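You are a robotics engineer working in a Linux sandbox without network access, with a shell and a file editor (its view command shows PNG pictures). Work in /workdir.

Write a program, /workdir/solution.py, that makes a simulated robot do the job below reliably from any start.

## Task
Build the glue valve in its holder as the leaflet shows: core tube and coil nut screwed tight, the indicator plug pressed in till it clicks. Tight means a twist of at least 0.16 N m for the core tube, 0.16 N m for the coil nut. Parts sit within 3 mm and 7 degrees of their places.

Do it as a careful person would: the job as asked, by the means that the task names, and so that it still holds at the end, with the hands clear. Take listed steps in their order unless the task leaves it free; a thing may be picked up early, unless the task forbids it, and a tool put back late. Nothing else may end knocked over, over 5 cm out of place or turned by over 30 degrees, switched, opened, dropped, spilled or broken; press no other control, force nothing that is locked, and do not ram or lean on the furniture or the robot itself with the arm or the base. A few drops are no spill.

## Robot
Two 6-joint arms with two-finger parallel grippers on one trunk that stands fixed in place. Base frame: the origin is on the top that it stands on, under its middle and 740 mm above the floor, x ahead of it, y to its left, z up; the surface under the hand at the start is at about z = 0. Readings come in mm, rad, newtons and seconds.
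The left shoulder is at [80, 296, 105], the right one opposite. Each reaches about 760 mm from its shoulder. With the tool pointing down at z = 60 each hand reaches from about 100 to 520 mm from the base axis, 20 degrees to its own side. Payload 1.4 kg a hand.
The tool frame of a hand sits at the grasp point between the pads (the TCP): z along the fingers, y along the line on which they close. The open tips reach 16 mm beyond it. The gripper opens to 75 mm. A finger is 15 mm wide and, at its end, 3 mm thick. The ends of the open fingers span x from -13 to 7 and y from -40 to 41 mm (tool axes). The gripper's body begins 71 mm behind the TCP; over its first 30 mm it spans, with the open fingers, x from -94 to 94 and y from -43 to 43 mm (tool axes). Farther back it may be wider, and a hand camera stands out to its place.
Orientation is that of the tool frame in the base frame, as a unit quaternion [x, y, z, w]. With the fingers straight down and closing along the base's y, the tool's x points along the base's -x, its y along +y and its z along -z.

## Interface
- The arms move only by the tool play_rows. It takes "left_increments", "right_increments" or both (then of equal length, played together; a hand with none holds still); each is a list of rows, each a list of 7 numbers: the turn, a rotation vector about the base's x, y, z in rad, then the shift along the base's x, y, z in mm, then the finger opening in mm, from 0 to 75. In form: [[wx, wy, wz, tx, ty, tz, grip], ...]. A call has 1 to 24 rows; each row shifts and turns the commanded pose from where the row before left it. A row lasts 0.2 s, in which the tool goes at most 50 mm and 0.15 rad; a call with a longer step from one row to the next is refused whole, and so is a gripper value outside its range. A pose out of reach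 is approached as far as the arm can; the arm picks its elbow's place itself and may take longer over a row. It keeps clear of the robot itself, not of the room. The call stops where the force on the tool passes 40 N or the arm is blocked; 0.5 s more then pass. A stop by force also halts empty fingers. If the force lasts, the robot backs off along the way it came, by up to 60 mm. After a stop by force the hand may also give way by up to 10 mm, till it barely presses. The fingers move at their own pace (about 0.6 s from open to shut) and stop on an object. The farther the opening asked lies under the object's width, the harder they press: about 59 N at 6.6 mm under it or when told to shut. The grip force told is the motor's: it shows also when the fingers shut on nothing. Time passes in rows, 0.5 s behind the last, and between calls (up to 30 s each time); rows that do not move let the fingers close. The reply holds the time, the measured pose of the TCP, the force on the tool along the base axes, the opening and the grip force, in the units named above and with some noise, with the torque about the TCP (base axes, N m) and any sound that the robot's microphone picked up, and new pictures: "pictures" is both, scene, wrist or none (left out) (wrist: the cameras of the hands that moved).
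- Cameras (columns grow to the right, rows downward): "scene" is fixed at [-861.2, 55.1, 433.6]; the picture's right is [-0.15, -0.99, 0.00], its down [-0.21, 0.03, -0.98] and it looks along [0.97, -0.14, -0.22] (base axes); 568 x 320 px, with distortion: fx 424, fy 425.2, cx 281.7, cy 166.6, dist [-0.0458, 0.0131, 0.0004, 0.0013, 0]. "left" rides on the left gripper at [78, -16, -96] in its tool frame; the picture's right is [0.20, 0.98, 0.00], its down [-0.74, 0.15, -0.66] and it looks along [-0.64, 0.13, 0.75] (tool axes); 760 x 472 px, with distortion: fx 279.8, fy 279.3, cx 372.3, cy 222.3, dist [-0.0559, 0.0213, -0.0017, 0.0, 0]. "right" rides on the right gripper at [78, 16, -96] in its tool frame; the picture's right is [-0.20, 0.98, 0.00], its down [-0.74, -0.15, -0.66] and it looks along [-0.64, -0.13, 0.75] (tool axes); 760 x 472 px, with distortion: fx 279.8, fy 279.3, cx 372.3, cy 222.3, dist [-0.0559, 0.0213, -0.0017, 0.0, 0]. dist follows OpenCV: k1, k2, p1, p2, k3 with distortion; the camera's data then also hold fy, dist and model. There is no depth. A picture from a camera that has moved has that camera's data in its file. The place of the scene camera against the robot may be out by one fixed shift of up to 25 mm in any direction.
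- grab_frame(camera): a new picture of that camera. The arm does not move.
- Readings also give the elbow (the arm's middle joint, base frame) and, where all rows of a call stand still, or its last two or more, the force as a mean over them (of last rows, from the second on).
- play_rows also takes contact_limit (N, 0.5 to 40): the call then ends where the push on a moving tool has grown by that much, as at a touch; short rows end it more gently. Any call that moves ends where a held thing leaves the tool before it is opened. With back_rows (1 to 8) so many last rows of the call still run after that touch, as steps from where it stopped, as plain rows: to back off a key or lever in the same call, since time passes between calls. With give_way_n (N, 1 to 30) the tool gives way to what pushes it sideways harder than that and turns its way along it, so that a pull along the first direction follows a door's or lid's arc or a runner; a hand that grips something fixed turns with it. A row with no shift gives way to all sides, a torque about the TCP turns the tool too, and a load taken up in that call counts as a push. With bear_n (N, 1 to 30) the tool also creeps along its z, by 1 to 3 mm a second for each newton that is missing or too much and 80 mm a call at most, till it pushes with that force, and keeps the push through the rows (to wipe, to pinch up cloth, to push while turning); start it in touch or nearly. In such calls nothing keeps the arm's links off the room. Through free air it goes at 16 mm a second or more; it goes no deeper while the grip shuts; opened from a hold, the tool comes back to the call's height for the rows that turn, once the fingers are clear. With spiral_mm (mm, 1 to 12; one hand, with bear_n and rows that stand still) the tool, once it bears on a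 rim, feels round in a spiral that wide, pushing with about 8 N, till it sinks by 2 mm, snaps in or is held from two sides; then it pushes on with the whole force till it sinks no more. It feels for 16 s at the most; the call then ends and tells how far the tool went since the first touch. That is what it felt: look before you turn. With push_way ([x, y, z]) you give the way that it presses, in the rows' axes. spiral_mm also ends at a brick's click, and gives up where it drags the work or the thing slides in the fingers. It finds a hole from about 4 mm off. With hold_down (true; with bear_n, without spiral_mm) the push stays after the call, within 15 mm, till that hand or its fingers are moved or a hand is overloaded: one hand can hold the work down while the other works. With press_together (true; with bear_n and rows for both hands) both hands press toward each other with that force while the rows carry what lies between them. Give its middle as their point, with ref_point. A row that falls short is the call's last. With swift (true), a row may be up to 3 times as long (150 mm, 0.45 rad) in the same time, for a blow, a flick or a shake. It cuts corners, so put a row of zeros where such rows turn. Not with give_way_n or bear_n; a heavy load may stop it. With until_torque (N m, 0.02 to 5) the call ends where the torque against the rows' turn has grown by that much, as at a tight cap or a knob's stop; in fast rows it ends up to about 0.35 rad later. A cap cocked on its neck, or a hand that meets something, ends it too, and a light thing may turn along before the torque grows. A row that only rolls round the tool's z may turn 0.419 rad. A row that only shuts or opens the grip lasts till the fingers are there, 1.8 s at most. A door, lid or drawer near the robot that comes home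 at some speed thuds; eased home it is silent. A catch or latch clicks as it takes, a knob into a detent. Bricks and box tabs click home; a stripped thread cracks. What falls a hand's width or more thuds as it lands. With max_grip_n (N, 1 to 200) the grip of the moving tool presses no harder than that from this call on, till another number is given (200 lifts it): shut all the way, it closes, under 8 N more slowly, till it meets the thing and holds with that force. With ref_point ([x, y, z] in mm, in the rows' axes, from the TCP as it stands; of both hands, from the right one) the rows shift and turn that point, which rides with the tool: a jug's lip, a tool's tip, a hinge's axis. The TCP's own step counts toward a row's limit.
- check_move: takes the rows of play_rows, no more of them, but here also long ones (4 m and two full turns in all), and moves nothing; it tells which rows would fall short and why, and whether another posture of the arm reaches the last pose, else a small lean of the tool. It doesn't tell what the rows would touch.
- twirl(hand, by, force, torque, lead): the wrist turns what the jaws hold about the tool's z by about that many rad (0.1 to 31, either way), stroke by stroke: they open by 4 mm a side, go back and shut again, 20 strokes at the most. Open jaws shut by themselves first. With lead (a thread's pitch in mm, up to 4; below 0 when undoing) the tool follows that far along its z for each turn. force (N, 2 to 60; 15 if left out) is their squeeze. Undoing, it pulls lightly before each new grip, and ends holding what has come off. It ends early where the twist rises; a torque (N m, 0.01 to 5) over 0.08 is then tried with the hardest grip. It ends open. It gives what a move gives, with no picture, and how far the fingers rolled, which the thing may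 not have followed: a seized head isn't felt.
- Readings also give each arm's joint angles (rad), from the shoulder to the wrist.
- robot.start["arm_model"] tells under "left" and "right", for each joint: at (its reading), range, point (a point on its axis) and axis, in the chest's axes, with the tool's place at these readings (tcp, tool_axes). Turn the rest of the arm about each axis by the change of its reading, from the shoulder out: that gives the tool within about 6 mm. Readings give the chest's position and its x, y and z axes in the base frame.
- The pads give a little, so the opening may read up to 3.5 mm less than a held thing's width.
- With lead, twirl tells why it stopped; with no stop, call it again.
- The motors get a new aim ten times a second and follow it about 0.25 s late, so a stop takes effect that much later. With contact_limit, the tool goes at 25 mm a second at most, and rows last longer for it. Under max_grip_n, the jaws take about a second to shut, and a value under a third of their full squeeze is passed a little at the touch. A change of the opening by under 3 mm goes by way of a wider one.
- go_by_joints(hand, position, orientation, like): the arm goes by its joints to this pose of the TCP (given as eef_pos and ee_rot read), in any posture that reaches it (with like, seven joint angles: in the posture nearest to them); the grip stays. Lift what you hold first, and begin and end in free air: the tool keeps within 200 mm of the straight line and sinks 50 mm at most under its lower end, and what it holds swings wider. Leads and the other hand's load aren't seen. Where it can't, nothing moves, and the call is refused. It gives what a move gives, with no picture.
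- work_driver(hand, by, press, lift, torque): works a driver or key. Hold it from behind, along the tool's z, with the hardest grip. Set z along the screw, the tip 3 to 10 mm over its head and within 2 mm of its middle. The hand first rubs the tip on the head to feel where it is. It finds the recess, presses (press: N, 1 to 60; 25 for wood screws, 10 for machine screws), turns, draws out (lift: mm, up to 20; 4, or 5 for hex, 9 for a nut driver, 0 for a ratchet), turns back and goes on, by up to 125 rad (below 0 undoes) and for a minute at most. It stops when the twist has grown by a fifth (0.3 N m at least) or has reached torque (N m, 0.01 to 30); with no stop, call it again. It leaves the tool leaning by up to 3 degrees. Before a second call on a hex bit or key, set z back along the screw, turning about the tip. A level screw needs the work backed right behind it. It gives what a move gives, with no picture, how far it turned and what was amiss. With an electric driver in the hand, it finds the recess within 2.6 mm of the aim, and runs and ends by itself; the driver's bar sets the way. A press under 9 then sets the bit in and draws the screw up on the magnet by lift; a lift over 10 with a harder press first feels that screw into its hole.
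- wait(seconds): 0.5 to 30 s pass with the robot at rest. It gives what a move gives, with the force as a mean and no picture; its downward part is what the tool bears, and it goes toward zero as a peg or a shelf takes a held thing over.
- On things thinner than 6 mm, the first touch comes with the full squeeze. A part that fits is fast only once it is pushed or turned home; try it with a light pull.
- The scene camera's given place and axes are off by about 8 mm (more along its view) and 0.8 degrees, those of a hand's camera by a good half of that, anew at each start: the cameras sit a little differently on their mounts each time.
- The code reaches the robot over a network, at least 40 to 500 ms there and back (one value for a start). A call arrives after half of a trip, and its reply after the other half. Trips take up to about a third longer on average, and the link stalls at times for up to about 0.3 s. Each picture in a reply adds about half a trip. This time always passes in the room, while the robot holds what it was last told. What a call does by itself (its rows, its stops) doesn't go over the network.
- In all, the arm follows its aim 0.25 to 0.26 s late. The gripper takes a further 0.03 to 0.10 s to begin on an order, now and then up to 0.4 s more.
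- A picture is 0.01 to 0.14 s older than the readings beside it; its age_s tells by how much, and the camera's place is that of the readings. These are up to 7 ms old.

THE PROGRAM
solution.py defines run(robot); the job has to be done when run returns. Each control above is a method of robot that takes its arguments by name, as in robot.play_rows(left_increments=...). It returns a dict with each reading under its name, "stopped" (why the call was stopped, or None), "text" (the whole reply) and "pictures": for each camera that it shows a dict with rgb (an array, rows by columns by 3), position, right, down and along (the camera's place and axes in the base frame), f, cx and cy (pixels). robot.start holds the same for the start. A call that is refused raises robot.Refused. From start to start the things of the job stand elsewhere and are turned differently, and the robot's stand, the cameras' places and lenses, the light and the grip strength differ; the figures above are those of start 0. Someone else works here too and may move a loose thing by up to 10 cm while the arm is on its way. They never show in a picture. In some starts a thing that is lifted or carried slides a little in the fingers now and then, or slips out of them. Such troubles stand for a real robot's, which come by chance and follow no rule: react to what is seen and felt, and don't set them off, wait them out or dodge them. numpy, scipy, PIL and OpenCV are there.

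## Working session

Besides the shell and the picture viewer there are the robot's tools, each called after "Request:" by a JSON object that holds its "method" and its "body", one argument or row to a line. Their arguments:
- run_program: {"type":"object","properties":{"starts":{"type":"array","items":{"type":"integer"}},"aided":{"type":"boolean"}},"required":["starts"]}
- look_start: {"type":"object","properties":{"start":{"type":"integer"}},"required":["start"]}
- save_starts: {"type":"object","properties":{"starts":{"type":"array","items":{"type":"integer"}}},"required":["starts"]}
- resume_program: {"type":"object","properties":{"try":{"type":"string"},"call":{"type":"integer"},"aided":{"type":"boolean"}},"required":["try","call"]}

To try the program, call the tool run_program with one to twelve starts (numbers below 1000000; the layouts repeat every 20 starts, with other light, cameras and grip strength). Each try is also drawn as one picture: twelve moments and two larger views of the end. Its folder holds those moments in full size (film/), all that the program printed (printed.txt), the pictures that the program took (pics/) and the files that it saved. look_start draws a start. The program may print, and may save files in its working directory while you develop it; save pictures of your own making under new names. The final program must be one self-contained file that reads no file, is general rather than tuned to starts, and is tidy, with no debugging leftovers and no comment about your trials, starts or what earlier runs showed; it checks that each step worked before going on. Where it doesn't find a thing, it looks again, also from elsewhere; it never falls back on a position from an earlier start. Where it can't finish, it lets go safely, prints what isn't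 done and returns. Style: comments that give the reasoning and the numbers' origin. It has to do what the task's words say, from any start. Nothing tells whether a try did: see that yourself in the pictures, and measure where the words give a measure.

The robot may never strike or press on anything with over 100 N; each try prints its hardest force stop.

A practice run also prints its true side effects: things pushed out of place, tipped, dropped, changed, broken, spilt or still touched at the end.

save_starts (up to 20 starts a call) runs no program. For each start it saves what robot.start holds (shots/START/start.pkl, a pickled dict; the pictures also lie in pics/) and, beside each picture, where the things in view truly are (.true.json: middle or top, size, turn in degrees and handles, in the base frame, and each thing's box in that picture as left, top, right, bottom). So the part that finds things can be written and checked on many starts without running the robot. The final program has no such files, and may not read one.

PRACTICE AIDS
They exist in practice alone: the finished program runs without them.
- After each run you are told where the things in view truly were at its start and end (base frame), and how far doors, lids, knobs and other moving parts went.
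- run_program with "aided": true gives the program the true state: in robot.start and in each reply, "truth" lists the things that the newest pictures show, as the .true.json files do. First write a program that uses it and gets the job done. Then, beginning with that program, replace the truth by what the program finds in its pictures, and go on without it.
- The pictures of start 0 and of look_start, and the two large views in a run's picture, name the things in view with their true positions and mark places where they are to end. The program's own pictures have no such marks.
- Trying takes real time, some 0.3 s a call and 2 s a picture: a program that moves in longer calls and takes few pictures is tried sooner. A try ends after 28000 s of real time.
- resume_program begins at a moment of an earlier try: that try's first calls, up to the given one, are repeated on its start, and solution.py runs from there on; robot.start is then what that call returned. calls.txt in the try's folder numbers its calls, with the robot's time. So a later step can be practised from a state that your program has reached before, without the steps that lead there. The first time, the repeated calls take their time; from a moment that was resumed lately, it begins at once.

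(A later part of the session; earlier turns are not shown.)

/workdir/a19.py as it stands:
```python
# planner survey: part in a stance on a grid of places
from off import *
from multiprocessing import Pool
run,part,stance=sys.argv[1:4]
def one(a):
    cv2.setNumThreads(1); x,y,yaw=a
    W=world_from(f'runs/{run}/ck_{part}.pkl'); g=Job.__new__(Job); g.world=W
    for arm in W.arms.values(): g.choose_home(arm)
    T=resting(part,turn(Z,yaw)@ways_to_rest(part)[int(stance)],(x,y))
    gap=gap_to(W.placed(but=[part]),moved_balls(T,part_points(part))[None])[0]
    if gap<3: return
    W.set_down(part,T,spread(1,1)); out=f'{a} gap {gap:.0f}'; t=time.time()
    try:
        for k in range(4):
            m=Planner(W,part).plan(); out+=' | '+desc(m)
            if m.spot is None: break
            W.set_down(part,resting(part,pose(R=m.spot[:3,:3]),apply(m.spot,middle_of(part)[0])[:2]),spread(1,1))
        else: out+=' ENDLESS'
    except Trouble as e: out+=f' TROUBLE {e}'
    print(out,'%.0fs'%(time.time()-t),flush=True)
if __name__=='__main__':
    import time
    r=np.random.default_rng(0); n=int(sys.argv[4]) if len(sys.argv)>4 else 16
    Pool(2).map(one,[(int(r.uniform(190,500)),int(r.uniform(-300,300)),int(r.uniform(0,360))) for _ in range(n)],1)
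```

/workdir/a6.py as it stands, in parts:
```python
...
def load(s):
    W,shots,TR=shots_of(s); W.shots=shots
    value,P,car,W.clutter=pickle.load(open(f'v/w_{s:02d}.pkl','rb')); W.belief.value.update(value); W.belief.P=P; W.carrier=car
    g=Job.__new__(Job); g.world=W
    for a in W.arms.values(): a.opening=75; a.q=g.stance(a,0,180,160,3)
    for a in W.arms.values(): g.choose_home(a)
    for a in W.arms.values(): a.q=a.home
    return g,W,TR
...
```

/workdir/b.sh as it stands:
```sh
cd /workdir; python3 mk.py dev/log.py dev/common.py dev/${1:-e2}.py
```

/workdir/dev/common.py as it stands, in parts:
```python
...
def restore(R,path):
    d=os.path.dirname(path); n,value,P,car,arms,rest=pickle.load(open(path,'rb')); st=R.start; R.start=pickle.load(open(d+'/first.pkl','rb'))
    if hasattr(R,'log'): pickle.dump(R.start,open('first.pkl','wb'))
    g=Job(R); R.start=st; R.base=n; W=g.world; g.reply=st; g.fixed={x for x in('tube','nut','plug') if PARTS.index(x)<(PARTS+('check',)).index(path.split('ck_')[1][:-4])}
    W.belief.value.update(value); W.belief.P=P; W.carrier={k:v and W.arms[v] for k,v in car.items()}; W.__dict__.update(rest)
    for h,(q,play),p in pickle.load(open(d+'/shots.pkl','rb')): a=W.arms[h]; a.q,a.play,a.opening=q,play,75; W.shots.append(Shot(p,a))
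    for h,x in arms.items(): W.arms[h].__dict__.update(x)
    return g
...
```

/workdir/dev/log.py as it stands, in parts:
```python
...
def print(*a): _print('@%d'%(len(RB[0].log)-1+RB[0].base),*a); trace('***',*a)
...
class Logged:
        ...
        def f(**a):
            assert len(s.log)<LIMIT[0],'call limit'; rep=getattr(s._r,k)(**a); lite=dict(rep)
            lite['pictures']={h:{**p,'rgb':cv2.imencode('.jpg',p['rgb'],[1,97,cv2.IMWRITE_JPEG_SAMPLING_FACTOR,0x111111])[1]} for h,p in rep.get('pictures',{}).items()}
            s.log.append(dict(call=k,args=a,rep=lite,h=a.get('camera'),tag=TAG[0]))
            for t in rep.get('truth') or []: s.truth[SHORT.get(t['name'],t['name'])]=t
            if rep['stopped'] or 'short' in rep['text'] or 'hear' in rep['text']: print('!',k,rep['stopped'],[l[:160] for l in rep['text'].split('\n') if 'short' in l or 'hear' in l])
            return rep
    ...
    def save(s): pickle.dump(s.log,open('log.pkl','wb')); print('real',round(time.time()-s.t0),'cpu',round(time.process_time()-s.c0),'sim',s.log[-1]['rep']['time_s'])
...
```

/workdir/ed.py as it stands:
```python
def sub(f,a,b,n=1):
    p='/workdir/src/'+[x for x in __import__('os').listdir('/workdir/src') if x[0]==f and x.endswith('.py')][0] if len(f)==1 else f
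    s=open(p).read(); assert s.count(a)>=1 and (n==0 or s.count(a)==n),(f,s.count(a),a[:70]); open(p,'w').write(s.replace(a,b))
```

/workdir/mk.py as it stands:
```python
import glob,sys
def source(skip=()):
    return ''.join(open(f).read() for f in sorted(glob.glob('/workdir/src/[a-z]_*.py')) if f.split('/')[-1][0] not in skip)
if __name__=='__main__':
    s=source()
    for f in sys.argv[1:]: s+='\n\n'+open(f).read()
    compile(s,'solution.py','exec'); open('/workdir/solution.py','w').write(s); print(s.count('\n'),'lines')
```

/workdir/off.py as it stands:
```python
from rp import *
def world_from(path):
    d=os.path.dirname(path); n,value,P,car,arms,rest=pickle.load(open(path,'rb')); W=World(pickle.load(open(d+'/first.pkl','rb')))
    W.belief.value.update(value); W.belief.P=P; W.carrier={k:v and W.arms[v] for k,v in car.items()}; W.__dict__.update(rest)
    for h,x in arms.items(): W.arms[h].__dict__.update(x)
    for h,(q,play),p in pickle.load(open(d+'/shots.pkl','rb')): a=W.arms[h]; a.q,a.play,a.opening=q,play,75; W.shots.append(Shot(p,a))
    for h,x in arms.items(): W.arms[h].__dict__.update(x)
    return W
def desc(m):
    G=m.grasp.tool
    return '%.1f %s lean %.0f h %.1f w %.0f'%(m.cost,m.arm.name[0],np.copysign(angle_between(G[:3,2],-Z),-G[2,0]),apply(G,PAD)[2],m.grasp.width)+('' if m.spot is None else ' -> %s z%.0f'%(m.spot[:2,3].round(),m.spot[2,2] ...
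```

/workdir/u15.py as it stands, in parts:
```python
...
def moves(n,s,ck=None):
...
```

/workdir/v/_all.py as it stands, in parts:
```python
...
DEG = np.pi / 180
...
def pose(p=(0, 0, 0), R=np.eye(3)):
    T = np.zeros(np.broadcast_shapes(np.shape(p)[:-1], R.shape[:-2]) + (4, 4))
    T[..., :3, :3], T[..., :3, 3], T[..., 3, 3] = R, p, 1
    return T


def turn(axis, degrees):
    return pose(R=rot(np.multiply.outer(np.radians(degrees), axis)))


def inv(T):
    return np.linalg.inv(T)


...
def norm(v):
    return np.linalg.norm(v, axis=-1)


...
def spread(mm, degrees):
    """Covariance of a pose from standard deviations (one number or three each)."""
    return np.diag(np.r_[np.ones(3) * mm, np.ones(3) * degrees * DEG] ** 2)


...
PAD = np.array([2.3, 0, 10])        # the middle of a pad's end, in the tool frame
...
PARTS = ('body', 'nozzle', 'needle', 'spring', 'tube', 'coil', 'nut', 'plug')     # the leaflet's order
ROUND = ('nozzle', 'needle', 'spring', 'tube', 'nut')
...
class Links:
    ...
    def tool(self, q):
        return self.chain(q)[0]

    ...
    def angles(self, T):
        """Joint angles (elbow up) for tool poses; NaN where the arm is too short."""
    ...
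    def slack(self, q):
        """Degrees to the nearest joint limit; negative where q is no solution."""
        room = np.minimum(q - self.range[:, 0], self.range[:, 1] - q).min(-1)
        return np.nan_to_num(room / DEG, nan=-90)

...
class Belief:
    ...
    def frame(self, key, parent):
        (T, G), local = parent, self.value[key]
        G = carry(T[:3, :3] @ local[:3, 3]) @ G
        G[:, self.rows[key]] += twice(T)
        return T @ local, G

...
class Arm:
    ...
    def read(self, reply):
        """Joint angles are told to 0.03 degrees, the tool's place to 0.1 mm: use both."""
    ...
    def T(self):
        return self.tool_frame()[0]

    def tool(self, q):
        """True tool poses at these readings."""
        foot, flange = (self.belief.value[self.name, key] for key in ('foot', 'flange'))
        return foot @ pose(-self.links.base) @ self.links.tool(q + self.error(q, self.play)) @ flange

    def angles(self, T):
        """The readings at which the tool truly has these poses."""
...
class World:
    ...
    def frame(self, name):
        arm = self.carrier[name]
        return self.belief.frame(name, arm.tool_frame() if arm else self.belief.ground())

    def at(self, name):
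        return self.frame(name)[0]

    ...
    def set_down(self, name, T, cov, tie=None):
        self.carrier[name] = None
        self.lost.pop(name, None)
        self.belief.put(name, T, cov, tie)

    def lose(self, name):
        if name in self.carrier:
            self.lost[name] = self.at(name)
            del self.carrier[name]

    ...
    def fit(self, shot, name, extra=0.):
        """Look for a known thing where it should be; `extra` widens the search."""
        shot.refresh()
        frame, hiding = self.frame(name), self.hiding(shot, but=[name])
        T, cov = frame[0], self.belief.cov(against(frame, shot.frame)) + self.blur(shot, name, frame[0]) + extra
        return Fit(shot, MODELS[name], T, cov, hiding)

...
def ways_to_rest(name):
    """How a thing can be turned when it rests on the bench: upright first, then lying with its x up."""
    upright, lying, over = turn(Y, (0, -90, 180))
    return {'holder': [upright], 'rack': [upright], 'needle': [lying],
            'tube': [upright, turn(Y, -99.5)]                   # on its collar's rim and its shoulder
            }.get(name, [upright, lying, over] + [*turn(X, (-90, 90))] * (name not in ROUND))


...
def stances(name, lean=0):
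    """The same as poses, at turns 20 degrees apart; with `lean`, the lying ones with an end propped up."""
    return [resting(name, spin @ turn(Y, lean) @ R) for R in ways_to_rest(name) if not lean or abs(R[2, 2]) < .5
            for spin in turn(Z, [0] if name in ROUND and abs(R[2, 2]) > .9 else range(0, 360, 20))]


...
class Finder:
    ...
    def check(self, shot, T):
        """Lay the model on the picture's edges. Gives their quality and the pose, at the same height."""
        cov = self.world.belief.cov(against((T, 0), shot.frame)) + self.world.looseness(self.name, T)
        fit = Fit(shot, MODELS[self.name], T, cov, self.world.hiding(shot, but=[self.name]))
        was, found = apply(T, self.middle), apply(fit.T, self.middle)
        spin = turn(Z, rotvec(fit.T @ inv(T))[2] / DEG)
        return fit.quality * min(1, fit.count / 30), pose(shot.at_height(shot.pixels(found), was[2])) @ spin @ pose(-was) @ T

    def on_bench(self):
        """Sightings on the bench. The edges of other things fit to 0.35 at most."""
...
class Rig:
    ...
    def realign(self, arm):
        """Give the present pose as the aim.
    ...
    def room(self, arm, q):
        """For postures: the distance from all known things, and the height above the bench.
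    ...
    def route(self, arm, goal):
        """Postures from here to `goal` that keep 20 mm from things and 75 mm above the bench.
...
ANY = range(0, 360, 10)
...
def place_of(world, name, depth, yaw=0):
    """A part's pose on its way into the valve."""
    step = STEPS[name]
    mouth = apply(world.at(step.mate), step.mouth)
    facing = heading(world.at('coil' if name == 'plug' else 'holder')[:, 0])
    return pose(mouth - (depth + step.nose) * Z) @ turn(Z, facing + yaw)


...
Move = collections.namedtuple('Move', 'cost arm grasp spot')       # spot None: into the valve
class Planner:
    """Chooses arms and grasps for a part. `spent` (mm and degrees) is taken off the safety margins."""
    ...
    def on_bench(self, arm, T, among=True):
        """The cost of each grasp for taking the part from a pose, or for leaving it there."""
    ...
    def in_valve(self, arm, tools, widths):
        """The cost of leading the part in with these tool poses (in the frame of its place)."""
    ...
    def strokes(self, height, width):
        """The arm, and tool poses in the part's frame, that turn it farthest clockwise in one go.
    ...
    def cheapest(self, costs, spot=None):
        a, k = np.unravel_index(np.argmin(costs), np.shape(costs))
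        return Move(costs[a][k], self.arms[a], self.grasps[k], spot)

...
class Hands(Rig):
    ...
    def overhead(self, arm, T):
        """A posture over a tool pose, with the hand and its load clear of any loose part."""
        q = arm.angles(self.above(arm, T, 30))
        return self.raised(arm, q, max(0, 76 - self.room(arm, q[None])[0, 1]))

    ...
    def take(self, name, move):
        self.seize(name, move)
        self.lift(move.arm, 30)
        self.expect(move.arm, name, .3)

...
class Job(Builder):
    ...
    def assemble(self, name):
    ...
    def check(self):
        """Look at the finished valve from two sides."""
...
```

View /workdir/v/a.png

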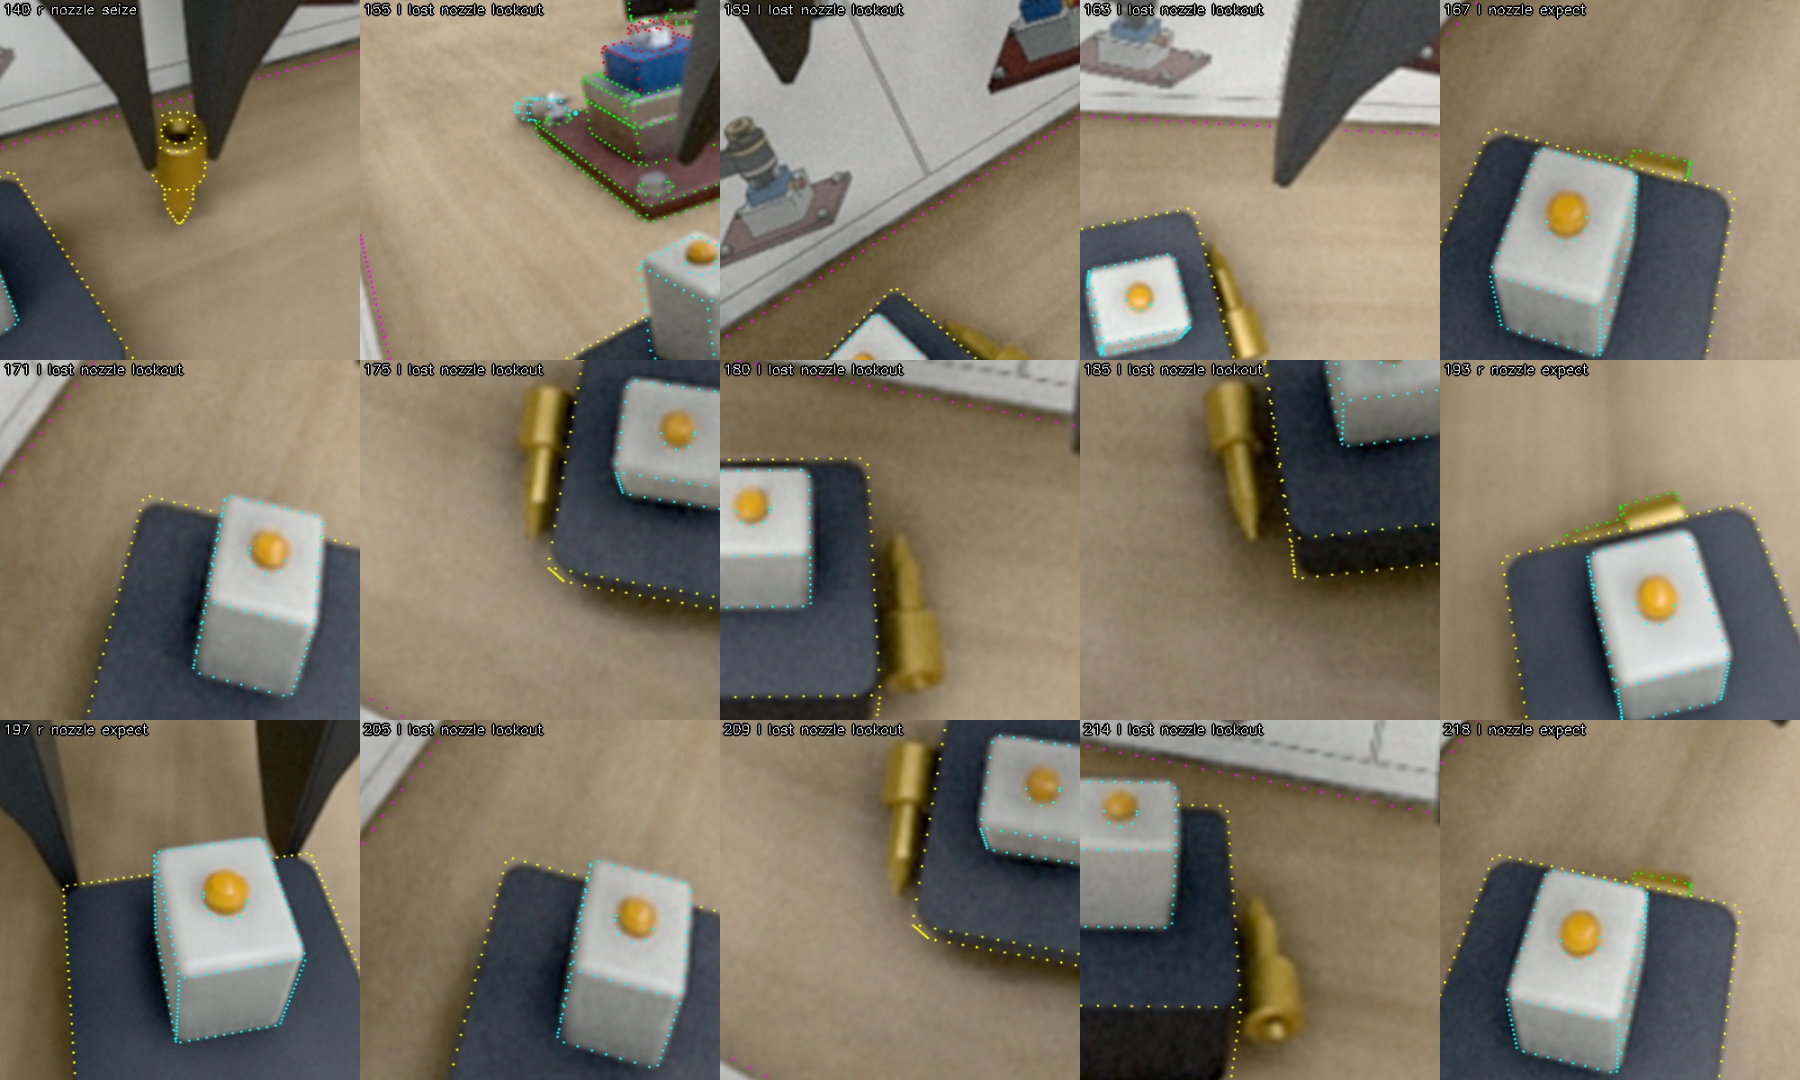

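```bash
cd /workdir; cat src/d_view.py; sed -n '97,112p' runs/039_start58/trace.txt | cut -c1-220; cat a9.py; python3 a9.py 039_start58 286-306
```

```text
# ---------------------------------------------------------------- pictures

class View:
    """A picture without lens distortion, and the pose T of its camera."""

    def __init__(self, picture, T):
        self.T = T
        self.K = np.array([[picture['f'], 0, picture['cx']],
                           [0, picture.get('fy', picture['f']), picture['cy']], [0, 0, 1]])
        self.size = np.array(picture['rgb'].shape[1::-1])
        maps = cv2.initUndistortRectifyMap(self.K, np.array(picture.get('dist', np.zeros(5)), float), None,
                                           self.K, tuple(map(int, self.size)), cv2.CV_32FC1)
        self.rgb = cv2.remap(picture['rgb'], *maps, cv2.INTER_CUBIC, borderMode=cv2.BORDER_REPLICATE)
        lab = cv2.cvtColor(self.rgb.astype(np.float32) / 255, cv2.COLOR_RGB2Lab)
        self.lab = cv2.GaussianBlur(lab, (0, 0), .6)
        # Edge directions as doubled angles, so that both sides of a line agree; a step
        # of 3 Lab units a pixel, a little above the grain, counts half.
        gx, gy = (cv2.Sobel(self.lab, cv2.CV_32F, *d) / 8 for d in ((1, 0), (0, 1)))
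        xx, xy, yy = (gx * gx).sum(2), (gx * gy).sum(2), (gy * gy).sum(2)
        self.grain = cv2.GaussianBlur(np.dstack([xx - yy, 2 * xy]) / (xx + yy + 9)[..., None], (0, 0), 1)

    @property
    def eye(self):
        return self.T[:3, 3]

    def pixels(self, points):
        c = (points - self.eye) @ self.T[:3, :3]
        return c[..., :2] / np.maximum(c[..., 2:], 1) * self.K.diagonal()[:2] + self.K[:2, 2]

    def rays(self, uv):
        flat = (np.asarray(uv, float) - self.K[:2, 2]) / self.K.diagonal()[:2]
        return unit(np.concatenate([flat, np.ones_like(flat[..., :1])], -1)) @ self.T[:3, :3].T

    def coarse_cast(self, placed):
        """The paints of (model, pose) pairs as a picture, cast for every third pixel."""
        uv = np.mgrid[1:self.size[0] + 2:3, 1:self.size[1] + 2:3].T
        paint = cast(placed, self.eye, self.rays(uv).reshape(-1, 3))[1].reshape(uv.shape[:2])
        return paint.repeat(3, 0).repeat(3, 1)[:self.size[1], :self.size[0]]

    def at_height(self, uv, z):
        d = self.rays(uv)
        return self.eye + d * (z - self.eye[2]) / np.minimum(d[..., 2:], -1e-3)

    def shows(self, points, hiding=()):
        uv = self.pixels(points)
        ok = ((uv > 3) & (uv < self.size - 4)).all(1)
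        sight = points[ok] - self.eye
        ok[ok] = first_hit(hiding, self.eye, unit(sight)) > norm(sight) - .4
        return ok

    def outline(self, model, T, hiding=(), spacing=3.):
        """Visible edge points of a model, their pixels, and the normals of the edges there."""
        gap = spacing * norm(self.eye - T[:3, 3]) / self.K[0, 0]
        points, ways = map(np.vstack, zip(*(solid.edges(apply(inv(T), self.eye), gap) for solid in model)))
        points, ways = apply(T, points), ways @ T[:3, :3].T
        ok = self.shows(points, [(model, T), *hiding])
        uv = self.pixels(points[ok])
        along = unit(self.pixels(points[ok] + .1 * ways[ok]) - uv)
        return points[ok], uv, along[:, ::-1] * [-1, 1]

    def nearest_edges(self, uv, normals, reach):
        """Offset (pixels) and weight (0 to 1) of the best edge along each normal."""
        steps = np.arange(-reach - 1, reach + 1.01, .5)
        at = uv[:, None] + steps[:, None] * normals[:, None]
        along = normals[:, None, ::-1] * [1, -1]
        colour = sum(sample(self.lab, at + k * along) for k in (-1, 0, 1)) / 3
        slope = norm(colour[:, 2:] - colour[:, :-2])
        before, here, after = slope[:, :-2], slope[:, 1:-1], slope[:, 2:]
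        peak = (here >= before) & (here > after)
        offset = steps[2:-2] + .25 * (before - after) / np.minimum(before - 2 * here + after, -1e-6)
        merit = np.where(peak, here / (here + 4) * np.exp(-.5 * (offset / (.6 * reach)) ** 2), 0)
        best = np.arange(len(uv)), merit.argmax(1)
        return offset[best] * peak[best], peak[best] * here[best] ** 2 / (here[best] ** 2 + 9)

    def sensitivity(self, points, normals, origin):
        """Pixels along the normals for each change of a pose at `origin`."""
        c = (points - self.eye) @ self.T[:3, :3]
        m = normals * self.K.diagonal()[:2]
        g = np.c_[m, -(m * c[:, :2]).sum(1) / c[:, 2]] / c[:, 2:] @ self.T[:3, :3].T
        return np.c_[g, np.cross(points - origin, g)]

    def slide(self, model, T, cov, hiding):
        """Shift a model, as far as `cov` (3 x 3) allows, till it lies on edges. Gives a score and the pose."""
        points, uv, n = self.outline(model, T, hiding, 4.)
        if len(uv) < 8:
            return -1, T
        middle = points.mean(0)
        A = self.sensitivity(np.array([middle, middle]), np.eye(2), middle)[:, :3]
        S = A @ cov @ A.T + .3 * np.eye(2)
        shifts = np.mgrid[-45:46, -45:46].reshape(2, -1).T
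        doubt = (shifts @ inv(S) * shifts).sum(1)
        shifts, doubt = shifts[doubt < 11], doubt[doubt < 11]
        grain = sample(self.grain, uv + shifts[:, None])
        score = (grain[..., 0] * (n[:, 0] ** 2 - n[:, 1] ** 2) + grain[..., 1] * 2 * n.prod(1)).mean(1) - doubt / 200
        return score.max(), pose(cov @ A.T @ inv(S) @ shifts[score.argmax()]) @ T

    def search(self, model, T, cov, hiding):
        """The same for each step of the turn that is least known; a step moves the model's ends by 3 pixels."""
        corners = corners_of(model)
        middle = carry(T[:3, :3] @ corners.mean(0))[:3]
        across = np.eye(3) - np.outer(T[:3, 2], T[:3, 2]) * all(isinstance(solid, Lathe) for solid in model)
        variances, axes = np.linalg.eigh(across @ cov[3:, 3:] @ across)
        sd = np.sqrt(variances[-1]) + 1e-9
        step = 3 * norm(T[:3, 3] - self.eye) / self.K[0, 0] / (np.ptp(corners, axis=0).max() / 2) / sd
        steps = step * np.arange(-int(2.5 / step), int(2.5 / step) + 1)
        way = cov[:, 3:] @ axes[:, -1] / sd * (len(steps) > 1)
        left = middle @ (cov - np.outer(way, way)) @ middle.T
        tried = [(*self.slide(model, nudge(T, k * way), left, hiding), k) for k in steps]
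        return max(tried, key=lambda one: one[0] - one[2] ** 2 / 200)[1]


def sample(image, uv):
    uv = uv.astype(np.float32)
    return cv2.remap(image, uv[..., 0], uv[..., 1], cv2.INTER_LINEAR, borderMode=cv2.BORDER_REPLICATE)


def label_at(labels, uv):
    uv = uv.clip(-9, 9999).astype(np.float32)
    return cv2.remap(labels, uv[..., 0], uv[..., 1], cv2.INTER_NEAREST, borderValue=HIDDEN)


class Fit:
    """A model laid on the edges of a picture, near a pose that is known to `cov`.

    quality is the share of its edges that were found. info and pull are the picture's own
    part of the normal equations for the change from the expected pose.
    """

    def __init__(self, view, model, expected, cov, hiding):
        self.T = view.search(model, expected, cov, hiding)
        self.quality, self.count, self.surprise = 0, 0, 0
        prior = inv(cov + spread(.01, .01))
        for reach in 5, 3.5, 2.5, 1.5, 1.5:         # pixels
            points, uv, normals = view.outline(model, self.T, hiding)
            if len(uv) < 8:
                self.quality = 0
                return
            offset, weight = view.nearest_edges(uv, normals, reach)
            A = view.sensitivity(points, normals, self.T[:3, 3])
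            so_far, step = change_to(self.T, expected), np.zeros(6)
            for _ in range(5):
                miss = offset - A @ step
                weighted = A.T * weight / (1 + (miss / (.35 * reach)) ** 2) ** 2
                self.info = weighted @ A
                step = np.linalg.solve(self.info + prior, weighted @ offset - prior @ so_far)
            self.T = nudge(self.T, step)
        change = change_to(self.T, expected)
        self.pull = (self.info + prior) @ change
        self.surprise = np.sqrt(change @ prior @ change)
        self.quality, self.count = np.mean(weight * np.exp(-.5 * (miss / .6) ** 2)), len(uv)
279 l insert tube hol=0.60/0.8 tub=0.62/0.6 bod=0.54/0.4 | xy [-0.47 -0.73] depth -16.7 sd [0.32 0.32 0.38] z 77.6 tilt 0.4 | true [374, 131, 111] foot 78 tilt 1 yaw 74
286 l hover tube hol=0.60/0.9 tub=0.64/0.5 bod=0.51/0.6 | xy [0.65 0.32] depth -3.3 sd [0.33 0.3  0.51] z 64.2 tilt 0.4 | true [375, 130, 97] foot 64 tilt 1 yaw 74
287 r hover tube hol=0.61/0.7 bod=0.43/0.2 tub=0.53/0.5 | xy [0.66 0.31] depth -3.2 sd [0.27 0.29 0.31] z 64.1 tilt 0.3 | true [375, 130, 97] foot 64 tilt 1 yaw 74
289 l insert tube hol=0.61/1.1 tub=0.67/0.7 bod=0.44/0.5 | xy [0.37 0.11] depth 5.8 sd [0.26 0.25 0.38] z 55.0 tilt 1.0 | true [375, 130, 88] foot 55 tilt 1 yaw 74
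293 bring (no tube)
*** tube: no free way for the left arm
300 lookout (no tube)
lookout [372. 122. 100.] ('left', array([246., 248., 167.]))
*** tube: no free way for the left arm
305 lookout (no tube)
lookout [372. 122. 100.] ('left', array([246., 247., 166.]))
*** tube: no free way for the left arm
310 lookout (no tube)
lookout [372. 122. 100.] ('left', array([247., 248., 165.]))
*** tube: no free way for the left arm
315 lookout (no tube)
from off import *
run=sys.argv[1]; L=pickle.load(open(f'runs/{run}/log.pkl','rb')); W=World(pickle.load(open(f'runs/{run}/first.pkl','rb')))
for a in sys.argv[2:]:
    lo,hi=(a.split('-')*2)[:2]
    for n in range(int(lo),int(hi)+1):
        e=L[n]; r=e['rep']; A=e['args']; h=A.get('hand') or ('left' if 'left_increments' in A else 'right'); arm=W.arms[h]; q=arm.links.posture(r[h+'_joint angles'])
        pl=e.get('play'); o=W.other(arm); qo=o.links.posture(r[o.name+'_joint angles'])
        print(n,e['call'][:4],h[0],len(A.get(h+'_increments',[])),pl and pl[-1],'q',(q/DEG).round(),'p',np.round(r[h+'_eef_pos']),'el',np.round(r[h+'_elbow']),'F',np.round(r[h+'_force']),'other',np.round(r[o.name+'_eef_pos']),(r['stopped'] or '')[:90])
    print()
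286 play l 1 picture q [-28.  22.  76.  75.   4.  15.] p [375. 130. 131.] el [165. 243. 350.] F [ 0.  0. -2.] other [382. -26. 129.] 
287 play r 1 picture q [ 21.  24.  93.  39. -59.   2.] p [382. -26. 129.] el [ 179. -255.  346.] F [0. 1. 0.] other [375. 130. 131.] 
288 play l 13 follow q [-28.  24.  76.  75.   4.  15.] p [376. 129. 122.] el [170. 240. 347.] F [-2.  0.  0.] other [382. -26. 129.] 
289 play l 1 picture q [-28.  24.  76.  75.   4.  15.] p [376. 129. 122.] el [170. 240. 347.] F [-2.  1.  1.] other [382. -26. 129.] 
290 play l 1 let_go q [-28.  23.  76.  75.   4.  15.] p [376. 129. 122.] el [170. 240. 347.] F [ 2. -0.  2.] other [382. -26. 129.] 
291 play l 1 fingers q [-28.  23.  76.  75.   4.  15.] p [376. 129. 122.] el [170. 240. 347.] F [ 1. -2.  0.] other [382. -26. 129.] 
292 play l 8 follow q [-28.  24.  69.  81.   4.  15.] p [375. 130. 147.] el [172. 239. 346.] F [-4.  2. -2.] other [382. -26. 129.] 
293 play l 1 picture q [-28.  24.  69.  81.   4.  15.] p [375. 130. 147.] el [172. 239. 346.] F [-4.  2. -2.] other [382. -26. 129.] 
294 play r 21 follow q [-58. -12. 107.  79.  -1.  -2.] p [ 164. -467.  158.] el [  41. -270.  363.] F [ 2. -2.  2.] other [375. 130. 147.] 
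295 go_b r 0 None q [-58. -12. 107.  79.  -1.  -2.] p [ 164. -466.  158.] el [  41. -270.  363.] F [-0.  0.  0.] other [375. 130. 148.] 
296 play l 1 fingers q [-28.  24.  69.  81.   4.  15.] p [375. 129. 148.] el [173. 239. 346.] F [-3.  2. -1.] other [ 164. -466.  158.] 
297 play l 1 fingers q [-28.  24.  69.  81.   4.  15.] p [376. 130. 148.] el [173. 239. 346.] F [-5.  1. -2.] other [ 164. -466.  158.] 
298 play l 18 follow q [-14. -21. 124.  33.  22.  20.] p [346. 175. 159.] el [-13. 319. 351.] F [ 2. -2.  2.] other [ 164. -466.  158.] 
299 go_b l 0 None q [-14. -21. 124.  33.  22.  20.] p [346. 175. 158.] el [-14. 319. 351.] F [ 0.  0. -0.] other [ 164. -466.  158.] 
300 play l 1 picture q [-14. -21. 124.  33.  22.  20.] p [346. 175. 158.] el [-14. 319. 351.] F [-1. -0.  0.] other [ 164. -466.  158.] 
301 play l 1 fingers q [-14. -21. 124.  33.  22.  20.] p [346. 175. 158.] el [-14. 319. 351.] F [-0. -1. -0.] other [ 164. -466.  158.] 
302 play l 1 fingers q [-15. -21. 124.  33.  22.  20.] p [346. 174. 158.] el [-14. 319. 351.] F [-0.  1. -0.] other [ 164. -466.  158.] 
303 play l 3 follow q [-14. -21. 125.  33.  23.  20.] p [347. 175. 158.] el [-13. 318. 351.] F [ 0. -0.  2.] other [ 164. -466.  158.] 
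304 go_b l 0 None q [-14. -21. 125.  33.  23.  20.] p [347. 175. 158.] el [-13. 318. 351.] F [ 0. -1.  0.] other [ 164. -466.  158.] 
305 play l 1 picture q [-14. -21. 125.  33.  23.  20.] p [347. 175. 158.] el [-14. 319. 351.] F [-1.  0.  0.] other [ 164. -466.  158.] 
306 play l 1 fingers q [-14. -21. 125.  33.  23.  20.] p [347. 174. 158.] el [-14. 319. 351.] F [ 1.  0. -1.] other [ 164. -466.  158.] 
```

```bash
cd /workdir; cat >> off.py <<'E'
def world_at(run,part,call):
    """world of a checkpoint, moved on to the newest look at or before a call"""
    W=world_from(f'runs/{run}/ck_{part}.pkl'); L=pickle.load(open(f'runs/{run}/log.pkl','rb')); base=0
    for n in range(call,0,-1):
        if 'world' in L[n]: break
    value,car=L[n]['world'][:2]; W.belief.value.update(value); W.carrier={k:v and W.arms[v] for k,v in car.items()}
    for a in W.arms.values(): a.read(L[call]['rep'])
    g=Job.__new__(Job); g.world=W; return g,W
E
cat > a20.py <<'E'
from off import *
g,W=world_at('039_start58','tube',296); arm=W.arms['left']; W.carrier['tube']=arm; T=W.at('tube'); W.set_down('tube',place_of(W,'tube',6.5),spread(1,1))
arm,tools=Planner(W,'tube').strokes(10.5,30); print(arm.name,len(tools),arm.opening)
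P=W.at('tube')@tools; print((arm.angles(P[[0,-1]])/DEG).round())
q=g.overhead(arm,P[0]); print((q/DEG).round(),g.room(arm,np.array([arm.q,q])),arm.links.slack(q), arm.links.range/DEG)
ends=np.array([arm.q,q]); path=np.linspace(*ends,20); print(g.room(arm,path))
try: print(np.array(g.route(arm,q))/DEG)
except Trouble as e: print(e)
E
python3 a20.py
```

```text
left 40 46.3
[[ -20.   16.   98.   67.    2. -111.]
 [ -34.   16.   98.   66.    2.  109.]]
[ -20.   15.   93.   73.    2. -111.] [[ 23.91 132.76]
 [ 14.15  88.67]] 7.142322795957329 [[-173.  148.]
 [ -88.  118.]
 [   2.  175.]
 [ -88.   88.]
 [ -88.   88.]
 [-118.  118.]]
[[ 23.91 132.76]
 [ 20.22 130.25]
 [ 17.25 127.84]
 [ 15.52 125.51]
 [ 15.27 123.25]
 [ 16.27 121.05]
 [ 17.51 118.89]
 [ 18.64 116.75]
 [ 19.97 114.63]
 [ 20.97 112.52]
 [ 21.96 110.38]
 [ 20.57 108.22]
 [ 18.13 106.02]
 [ 15.82 103.76]
 [ 12.99 101.43]
 [ 10.48  99.02]
 [  9.19  96.54]
 [  9.8   94.  ]
 [ 11.56  91.37]
 [ 14.15  88.67]]
no free way for the left arm
```

```bash
cd /workdir; cat ed.py; python3 - <<'E'
from ed import sub
sub('k','''    for way in (90, -90) if name in ROUND and length < 60 else ():
        rows += [(tool, length, -1, 25) for tool in pose(length / 2 * Z) @ turn(Z, ANY) @ turn(X, way) @ pose(-PAD - 2 * Z)]
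''','''    for way in (90, -90) if length < 60 else ():
        kind = len(rows)
        rows += [(tool, length, kind, 25) for tool in pose(length / 2 * Z) @ turn(Z, ANY) @ turn(X, way) @ pose(-PAD - 2 * Z)]
''')
sub('k','''        costs = np.min([self.in_valve(arm, turn(Z, yaw) @ self.grasps.tool, self.grasps.width) for yaw in self.step.yaws or (0,)], 0)
        for kind in () if self.step.yaws else np.unique(self.grasps.kind):
            costs[self.grasps.kind == kind] = costs[self.grasps.kind == kind].min()
        return costs
''','''        costs = np.min([self.in_valve(arm, turn(Z, yaw) @ self.grasps.tool, self.grasps.width) for yaw in self.step.yaws or (0,)], 0)
        return costs[self.twins(costs)]

    def twins(self, costs):
        """A round part looks the same in all grasps of a kind: for each grasp, the cheapest of those."""
        if self.name not in ROUND:
            return np.arange(len(costs))
        return np.lexsort((costs, self.grasps.kind))[self.grasps.kind]
''')
sub('k','''                leave = np.array([self.on_bench(arm, spot, c < here.min() + 4) for arm, c in zip(arms, here)])
                move = self.cheapest(here + leave, spot)
                moves += [move._replace(cost=3 + move.cost / 3 + min(onward, 60 - 20 * spot[2, 2]))] * int(np.isfinite(move.cost))
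''','''                for arm, take in zip(arms, here):
                    leave = self.on_bench(arm, spot, take[self.twins(take)] < here.min() + 12)
                    twins = self.twins(leave)
                    costs = take + leave[twins]
                    if np.isfinite(costs[k := costs.argmin()]):
                        moves.append(Move(3 + costs[k] / 3 + min(onward, 60 - 20 * spot[2, 2]), arm, self.grasps[k],
                                          spot @ self.grasps.tool[twins[k]] @ inv(self.grasps.tool[k])))
''')
sub('k','''    `tool` is the tool's pose in the part's frame. Grasps of one `kind` differ only by a turn
    about the part's axis.''','''    `tool` is the tool's pose in the part's frame. Grasps of one `kind` (their first row) differ only
    by a turn about the part's axis.''')
sub('h','''            'tube': [upright, turn(Y, -99.5)]                   # on its collar's rim and its shoulder
''','''            'tube': [upright, turn(Y, -99.5)],                  # on its collar's rim and its shoulder
            'coil': [upright, over, *turn(Y, 9) @ turn(X, (-90, 90))]       # rolled onto its socket
''')
sub('j','''        for via in detours:
''','''        for share, via in itertools.product((1, .6), detours):      # failing all else, closer to things
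''')
sub('j','''            if (self.room(arm, path) > needed).all():
''','''            if (self.room(arm, path) > np.minimum(needed, needed * [share, 1])).all():
''')
sub('l','''        if missing or fit is None or fit.quality < least or fit.surprise > 5:
''','''        if missing or fit and (fit.quality < least or fit.surprise > 5):       # no fit: a known thing hides it
''')
E
python3 mk.py; cat lib.py | head -20; time python3 a19.py 039_start51 nozzle 2 12;  time python3 a19.py 039_start47 nut 2 12; python3 a19.py 039_start69 coil 2 12
```

```text
def sub(f,a,b,n=1):
    p='/workdir/src/'+[x for x in __import__('os').listdir('/workdir/src') if x[0]==f and x.endswith('.py')][0] if len(f)==1 else f
    s=open(p).read(); assert s.count(a)>=1 and (n==0 or s.count(a)==n),(f,s.count(a),a[:70]); open(p,'w').write(s.replace(a,b))
2190 lines
import mk,pickle,glob,time,sys,json
from mont import mont
_s=mk.source(); open('/workdir/v/_all.py','w').write(_s)
exec(compile(_s,'/workdir/v/_all.py','exec'))
np.set_printoptions(suppress=True,precision=2,linewidth=170)
def load(n,s="*"): return pickle.load(open(glob.glob(f'/workdir/runs/{n:03d}_start{s}/log.pkl')[0],'rb'))
def survey(s): return load(8 if s<10 else 9,s)
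def draw(view,things,hiding=(),pad=14,size=420,text=None,gamma=.75):
    U=[view.outline(m,T,[t for j,t in enumerate(things) if j!=i]+list(hiding),2.5)[1] for i,(m,T) in enumerate(things)]
    u=np.vstack(U)
    if not len(u): u=np.array([[0,0],view.size])
    c=(u.min(0)+u.max(0))/2; r=int((u.max(0)-u.min(0)).max()/2+pad); k=size/(2*r); lo=c.astype(int)-r
    M=np.array([[k,0,(.5-lo[0])*k-.5],[0,k,(.5-lo[1])*k-.5]])
    im=cv2.warpAffine(np.ascontiguousarray(view.rgb[:,:,::-1]),M,(size,size),flags=cv2.INTER_CUBIC); im=(255*(im/255.)**gamma).astype(np.uint8)
    for uu,c in zip(U,[(0,255,0),(255,0,255),(0,255,255),(255,255,0),(0,0,255)]*4):
        for p in (uu-lo+.5)*k-.5: cv2.circle(im,(int(round(p[0]*4)),int(round(p[1]*4))),3,c,-1,cv2.LINE_AA,2)
    im=cv2.rotate(im,cv2.ROTATE_180)
    if text: cv2.putText(im,str(text),(3,15),0,.5,(0,0,0),3); cv2.putText(im,str(text),(3,15),0,.5,(255,255,255),1)
    return im
(195, 187, 328) gap 40 | 17.7 l lean 128 h 10.9 w 7 -> [197.  -1.] z0 | 8.2 r lean -52 h 35.3 w 13 8s
(378, 137, 195) gap 33 | 17.8 l lean 128 h 10.9 w 7 -> [197.  -1.] z0 | 8.2 r lean -52 h 35.3 w 13 9s
(479, 189, 0) gap 40 | 17.9 l lean 128 h 10.9 w 7 -> [197.  -1.] z0 | 8.2 r lean -52 h 35.3 w 13 7s
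(244, 217, 194) gap 40 | 17.7 l lean 128 h 10.9 w 7 -> [197.  -1.] z-0 | 8.2 r lean -52 h 35.3 w 13 7s
(282, -46, 10) gap 40 | 17.8 l lean 128 h 10.9 w 7 -> [197.  -1.] z0 | 8.2 r lean -52 h 35.3 w 13 7s
(228, 102, 232) gap 40 | 17.7 l lean 128 h 10.9 w 7 -> [197.  -1.] z0 | 8.2 r lean -52 h 35.3 w 13 8s
(380, -69, 358) gap 30 | 18.9 l lean 135 h 10.5 w 7 -> [197.  -1.] z0 | 8.2 r lean -52 h 35.3 w 13 8s
(494, 111, 234) gap 40 | 18.1 l lean 128 h 10.9 w 7 -> [197.  -1.] z0 | 8.2 r lean -52 h 35.3 w 13 6s
(403, -66, 48) gap 27 | 19.5 l lean -128 h 10.9 w 7 -> [237.  20.] z0 | 8.1 r lean -52 h 35.3 w 13 5s
(195, 187, 328) gap 40 | 14.0 r lean -135 h 7.0 w 26 -> [268. -37.] z0 | 5.2 l lean -52 h 11.0 w 26 8s
(387, -138, 14) gap 40 | 13.7 r lean -135 h 7.0 w 26 -> [268. -37.] z0 | 5.2 l lean -52 h 11.0 w 26 8s
(479, 189, 0) gap 12 | 15.2 l lean -135 h 7.0 w 26 -> [262. 313.] z0 | 6.4 l lean -60 h 11.0 w 26 6s
(378, 137, 195) gap 21 | 14.8 l lean -135 h 7.0 w 26 -> [262. 313.] z0 | 6.4 l lean -60 h 11.0 w 26 8s
(455, -279, 262) gap 40 | 13.7 r lean -135 h 7.0 w 26 -> [268. -37.] z0 | 5.2 l lean -52 h 11.0 w 26 6s
(244, 217, 194) gap 40 | 14.3 r lean -135 h 7.0 w 26 -> [268. -37.] z0 | 5.2 l lean -52 h 11.0 w 26 8s
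(282, -46, 10) gap 31 | 13.7 r lean -135 h 7.0 w 26 -> [268. -37.] z0 | 5.2 l lean -52 h 11.0 w 26 8s
(228, 102, 232) gap 40 | 13.7 r lean -135 h 7.0 w 26 -> [268. -37.] z0 | 5.2 l lean -52 h 11.0 w 26 7s
(380, -69, 358) gap 30 | 13.7 r lean -135 h 7.0 w 26 -> [268. -37.] z0 | 5.2 l lean -52 h 11.0 w 26 7s
(494, 111, 234) gap 14 | 15.2 r lean -135 h 7.0 w 26 -> [268. -37.] z0 | 5.2 l lean -52 h 11.0 w 26 7s
(403, -66, 48) gap 28 | 13.7 r lean -135 h 7.0 w 26 -> [268. -37.] z0 | 5.2 l lean -52 h 11.0 w 26 6s
(378, 137, 195) gap 8 TROUBLE neither hand can bring the coil into the valve 4s
(195, 187, 328) gap 40 | 17.9 l lean 45 h 34.5 w 36 -> [233. -19.] z1 | 4.5 r lean -22 h 20.0 w 36 5s
(455, -279, 262) gap 23 TROUBLE neither hand can bring the coil into the valve 4s
(479, 189, 0) gap 40 | 18.2 l lean 45 h 34.5 w 36 -> [233. -19.] z1 | 4.5 r lean -22 h 20.0 w 36 4s
(244, 217, 194) gap 40 | 18.0 r lean -52 h 34.5 w 36 -> [ 266. -317.] z1 | 4.2 r lean -15 h 20.0 w 36 4s
(282, -46, 10) gap 27 | 17.8 l lean -45 h 34.5 w 36 -> [233. -19.] z1 | 4.5 r lean -22 h 20.0 w 36 4s
(228, 102, 232) gap 40 | 19.0 r lean -60 h 35.5 w 36 -> [ 275. -306.] z1 | 4.3 r lean -15 h 20.0 w 36 4s
(494, 111, 234) gap 31 TROUBLE neither hand can bring the coil into the valve 4s
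real	0m37.632s
user	1m11.857s
sys	0m0.446s

real	0m45.432s
user	1m26.028s
sys	0m0.231s
```

```bash
cd /workdir; python3 - <<'E'
from ed import sub
sub('k','''            upright = T[2, 2] > .7
            tilts = (-90,) if self.name in ('nozzle', 'needle') else (0,) if upright else (0, -90) if T[2, 2] > -.7 else (-90, 90)
            for spot in self.spots(turn(Y, tilts)):
''','''            for spot in self.spots([R for R in self.safe_ways() if R[2, 2] > T[2, 2] - .5] or self.safe_ways()):
''')
sub('k','''    def spots(self, turns):
        """Poses for the part on free bench before the robot, in one of these stances."""
        chance = np.random.default_rng(1)
''','''    def safe_ways(self):
        """The stances to leave the part in: not upside down, and the nozzle not on its tip."""
        return [R for R in ways_to_rest(self.name) if -.5 < R[2, 2] < (.5 if self.name == 'nozzle' else 2)]

    def spots(self, turns):
        """Poses for the part on free bench before the robot, in one of these stances."""
        chance = self.world.chance
''')
sub('k','''        held, ways = self.world.belief.value[self.name], ways_to_rest(self.name)
        for R in [*ways[:2][::-1 if self.name == 'nozzle' else 1], *ways[2:], pose(R=self.world.at(self.name)[:3, :3])]:
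''','''        held = self.world.belief.value[self.name]
        for R in *self.safe_ways(), pose(R=self.world.at(self.name)[:3, :3]):
''')
sub('g','''        self.carrier = {}               # for each known thing: the arm that holds it, or None
''','''        self.carrier = {}               # for each known thing: the arm that holds it, or None
        self.chance = np.random.default_rng(0)      # so that a second try differs from the first
''')
sub('j','''        at_ends, chance = self.room(arm, ends), np.random.default_rng(0)
''','''        at_ends, chance = self.room(arm, ends), self.world.chance
''')
E
cat > dev/e4.py <<'E'
def run(robot):
    R=Logged(robot)
    for line in open('/workdir/dev/resume.txt').read().strip().split('\n'):
        path,last=line.split(); f=pickle.load(open(os.path.dirname(path)+'/first.pkl','rb'))
        if str(f['arm_model']['left']['point'])==str(R.start.get('arm_model',{'left':{'point':0}})['left']['point']): break
        L=pickle.load(open(os.path.dirname(path)+'/log.pkl','rb'))
        if any(abs(e['rep']['time_s']-R.start['time_s'])<3 and norm(np.subtract(e['rep']['left_eef_pos'],R.start['left_eef_pos']))+norm(np.subtract(e['rep']['right_eef_pos'],R.start['right_eef_pos']))<1.5 for e in L): break
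    L=None; print(path)
    try:
        g=restore(R,path); first=path.split('ck_')[1][:-4]
        for a in g.world.arms.values(): a.read(R.start); a.grip=a.opening; g.realign(a)
        g.world.lose(first)
        for name in PARTS[PARTS.index(first):PARTS.index(last)+1]: g.assemble(name)
        if last=='plug': g.check()
    except Exception: print(traceback.format_exc()[-900:])
    R.save()
E
sed -i "/arm_model'\]\['left'\]\['point'\])==/d" dev/e4.py
cat > dev/resume.txt <<'E'
/workdir/runs/039_start51/ck_nozzle.pkl nozzle
/workdir/runs/039_start47/ck_nut.pkl nut
/workdir/runs/039_start66/ck_nozzle.pkl nozzle
/workdir/runs/039_start69/ck_coil.pkl coil
E
python3 a19.py 039_start69 coil 2 12; python3 a19.py 039_start69 coil 1 6; python3 a19.py 039_start55 plug 1 6;  python3 a19.py 039_start55 body 2 6; ./b.sh e4
```

```text
(195, 187, 328) gap 40 | 17.5 l lean 52 h 34.5 w 36 -> [ 242. -132.] z1 | 4.4 r lean -15 h 20.0 w 36 4s
(378, 137, 195) gap 8 | 68.7 l lean 105 h 34.0 w 36 -> [245. 104.] z0 | 17.5 r lean -52 h 34.5 w 36 -> [ 248. -323.] z1 | 4.2 r lean -15 h 20.0 w 36 6s
(479, 189, 0) gap 40 | 17.7 l lean 52 h 34.5 w 36 -> [ 242. -132.] z1 | 4.4 r lean -15 h 20.0 w 36 4s
(244, 217, 194) gap 40 | 18.2 l lean 52 h 34.5 w 36 -> [ 242. -132.] z1 | 4.4 r lean -15 h 20.0 w 36 4s
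(455, -279, 262) gap 23 | 66.8 r lean 98 h 34.5 w 36 -> [245. 104.] z0 | 17.5 r lean -52 h 34.5 w 36 -> [ 248. -323.] z1 | 4.2 r lean -15 h 20.0 w 36 6s
(282, -46, 10) gap 27 | 18.3 l lean -45 h 34.5 w 36 -> [215. 140.] z1 | 5.3 r lean -22 h 20.0 w 36 4s
(228, 102, 232) gap 40 | 21.1 r lean -60 h 35.5 w 36 -> [ 391. -298.] z1 | 5.2 r lean 15 h 20.0 w 36 4s
(494, 111, 234) gap 31 | 66.5 l lean 105 h 34.5 w 36 -> [245. 104.] z0 | 17.5 r lean -52 h 34.5 w 36 -> [ 248. -323.] z1 | 4.2 r lean -15 h 20.0 w 36 5s
(195, 187, 328) gap 40 TROUBLE neither hand can bring the coil into the valve 3s
(378, 137, 195) gap 7 TROUBLE neither hand can bring the coil into the valve 3s
(479, 189, 0) gap 40 TROUBLE neither hand can bring the coil into the valve 3s
(455, -279, 262) gap 23 TROUBLE neither hand can bring the coil into the valve 3s
(244, 217, 194) gap 40 TROUBLE neither hand can bring the coil into the valve 2s
(387, -138, 14) gap 40 | 12.8 l lean 60 h 22.0 w 18 0s
(195, 187, 328) gap 40 | 12.7 l lean -97 h 22.0 w 18 -> [211.  83.] z0 | 8.6 l lean -52 h 22.0 w 18 3s
(479, 189, 0) gap 37 | 12.0 l lean -83 h 22.0 w 18 -> [261. -92.] z0 | 8.3 l lean -52 h 22.0 w 18 3s
(244, 217, 194) gap 40 | 9.0 l lean 68 h 22.0 w 18 0s
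(455, -279, 262) gap 40 | 12.1 r lean 90 h 22.0 w 18 -> [261. -92.] z0 | 8.3 l lean -52 h 22.0 w 18 2s
(195, 187, 328) gap 40 TROUBLE neither hand can bring the body into the valve 4s
(387, -138, 14) gap 40 | 15.9 r lean -135 h 20.0 w 36 -> [ 276. -304.] z0 | 9.6 r lean 52 h 20.0 w 36 4s
(244, 217, 194) gap 40 TROUBLE neither hand can bring the body into the valve 4s
(455, -279, 262) gap 40 | 73.0 r lean -142 h 20.0 w 36 -> [ 249. -203.] z0 | 14.2 r lean 83 h 20.0 w 36 -> [ 180. -190.] z0 | 9.5 r lean 52 h 20.0 w 36 6s
2326 lines
```

```bash
cd /workdir; python3 - <<'E'
from ed import sub
sub('h',"[upright, over, *turn(Y, 9)","[upright, lying, over, *turn(Y, 9)")
E
python3 a19.py 039_start69 coil 2 6; python3 a19.py 039_start69 coil 3 6; ./b.sh e4
```

```text
(195, 187, 328) gap 40 TROUBLE neither hand can bring the coil into the valve 3s
(378, 137, 195) gap 7 TROUBLE neither hand can bring the coil into the valve 3s
(455, -279, 262) gap 23 TROUBLE neither hand can bring the coil into the valve 2s
(479, 189, 0) gap 40 | 65.3 l lean -135 h 20.0 w 36 -> [232. 107.] z0 | 9.4 r lean -45 h 20.0 w 36 -> [ 247. -215.] z1 | 4.2 r lean -23 h 20.0 w 36 5s
(244, 217, 194) gap 40 TROUBLE neither hand can bring the coil into the valve 3s
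(195, 187, 328) gap 40 | 17.6 l lean 45 h 34.5 w 36 -> [ 227. -111.] z1 | 4.4 r lean -15 h 20.0 w 36 3s
(378, 137, 195) gap 8 | 68.7 l lean 105 h 34.0 w 36 -> [245. 104.] z0 | 17.9 r lean -45 h 34.5 w 36 -> [ 230. -192.] z1 | 4.2 r lean -15 h 20.0 w 36 5s
(479, 189, 0) gap 40 | 17.8 l lean 45 h 34.5 w 36 -> [ 227. -111.] z1 | 4.4 r lean -15 h 20.0 w 36 3s
(244, 217, 194) gap 40 | 18.3 l lean 52 h 34.5 w 36 -> [ 227. -111.] z1 | 4.4 r lean -15 h 20.0 w 36 3s
(455, -279, 262) gap 23 | 66.8 r lean 98 h 34.5 w 36 -> [245. 104.] z0 | 17.9 r lean -45 h 34.5 w 36 -> [ 230. -192.] z1 | 4.2 r lean -15 h 20.0 w 36 5s
2326 lines
```

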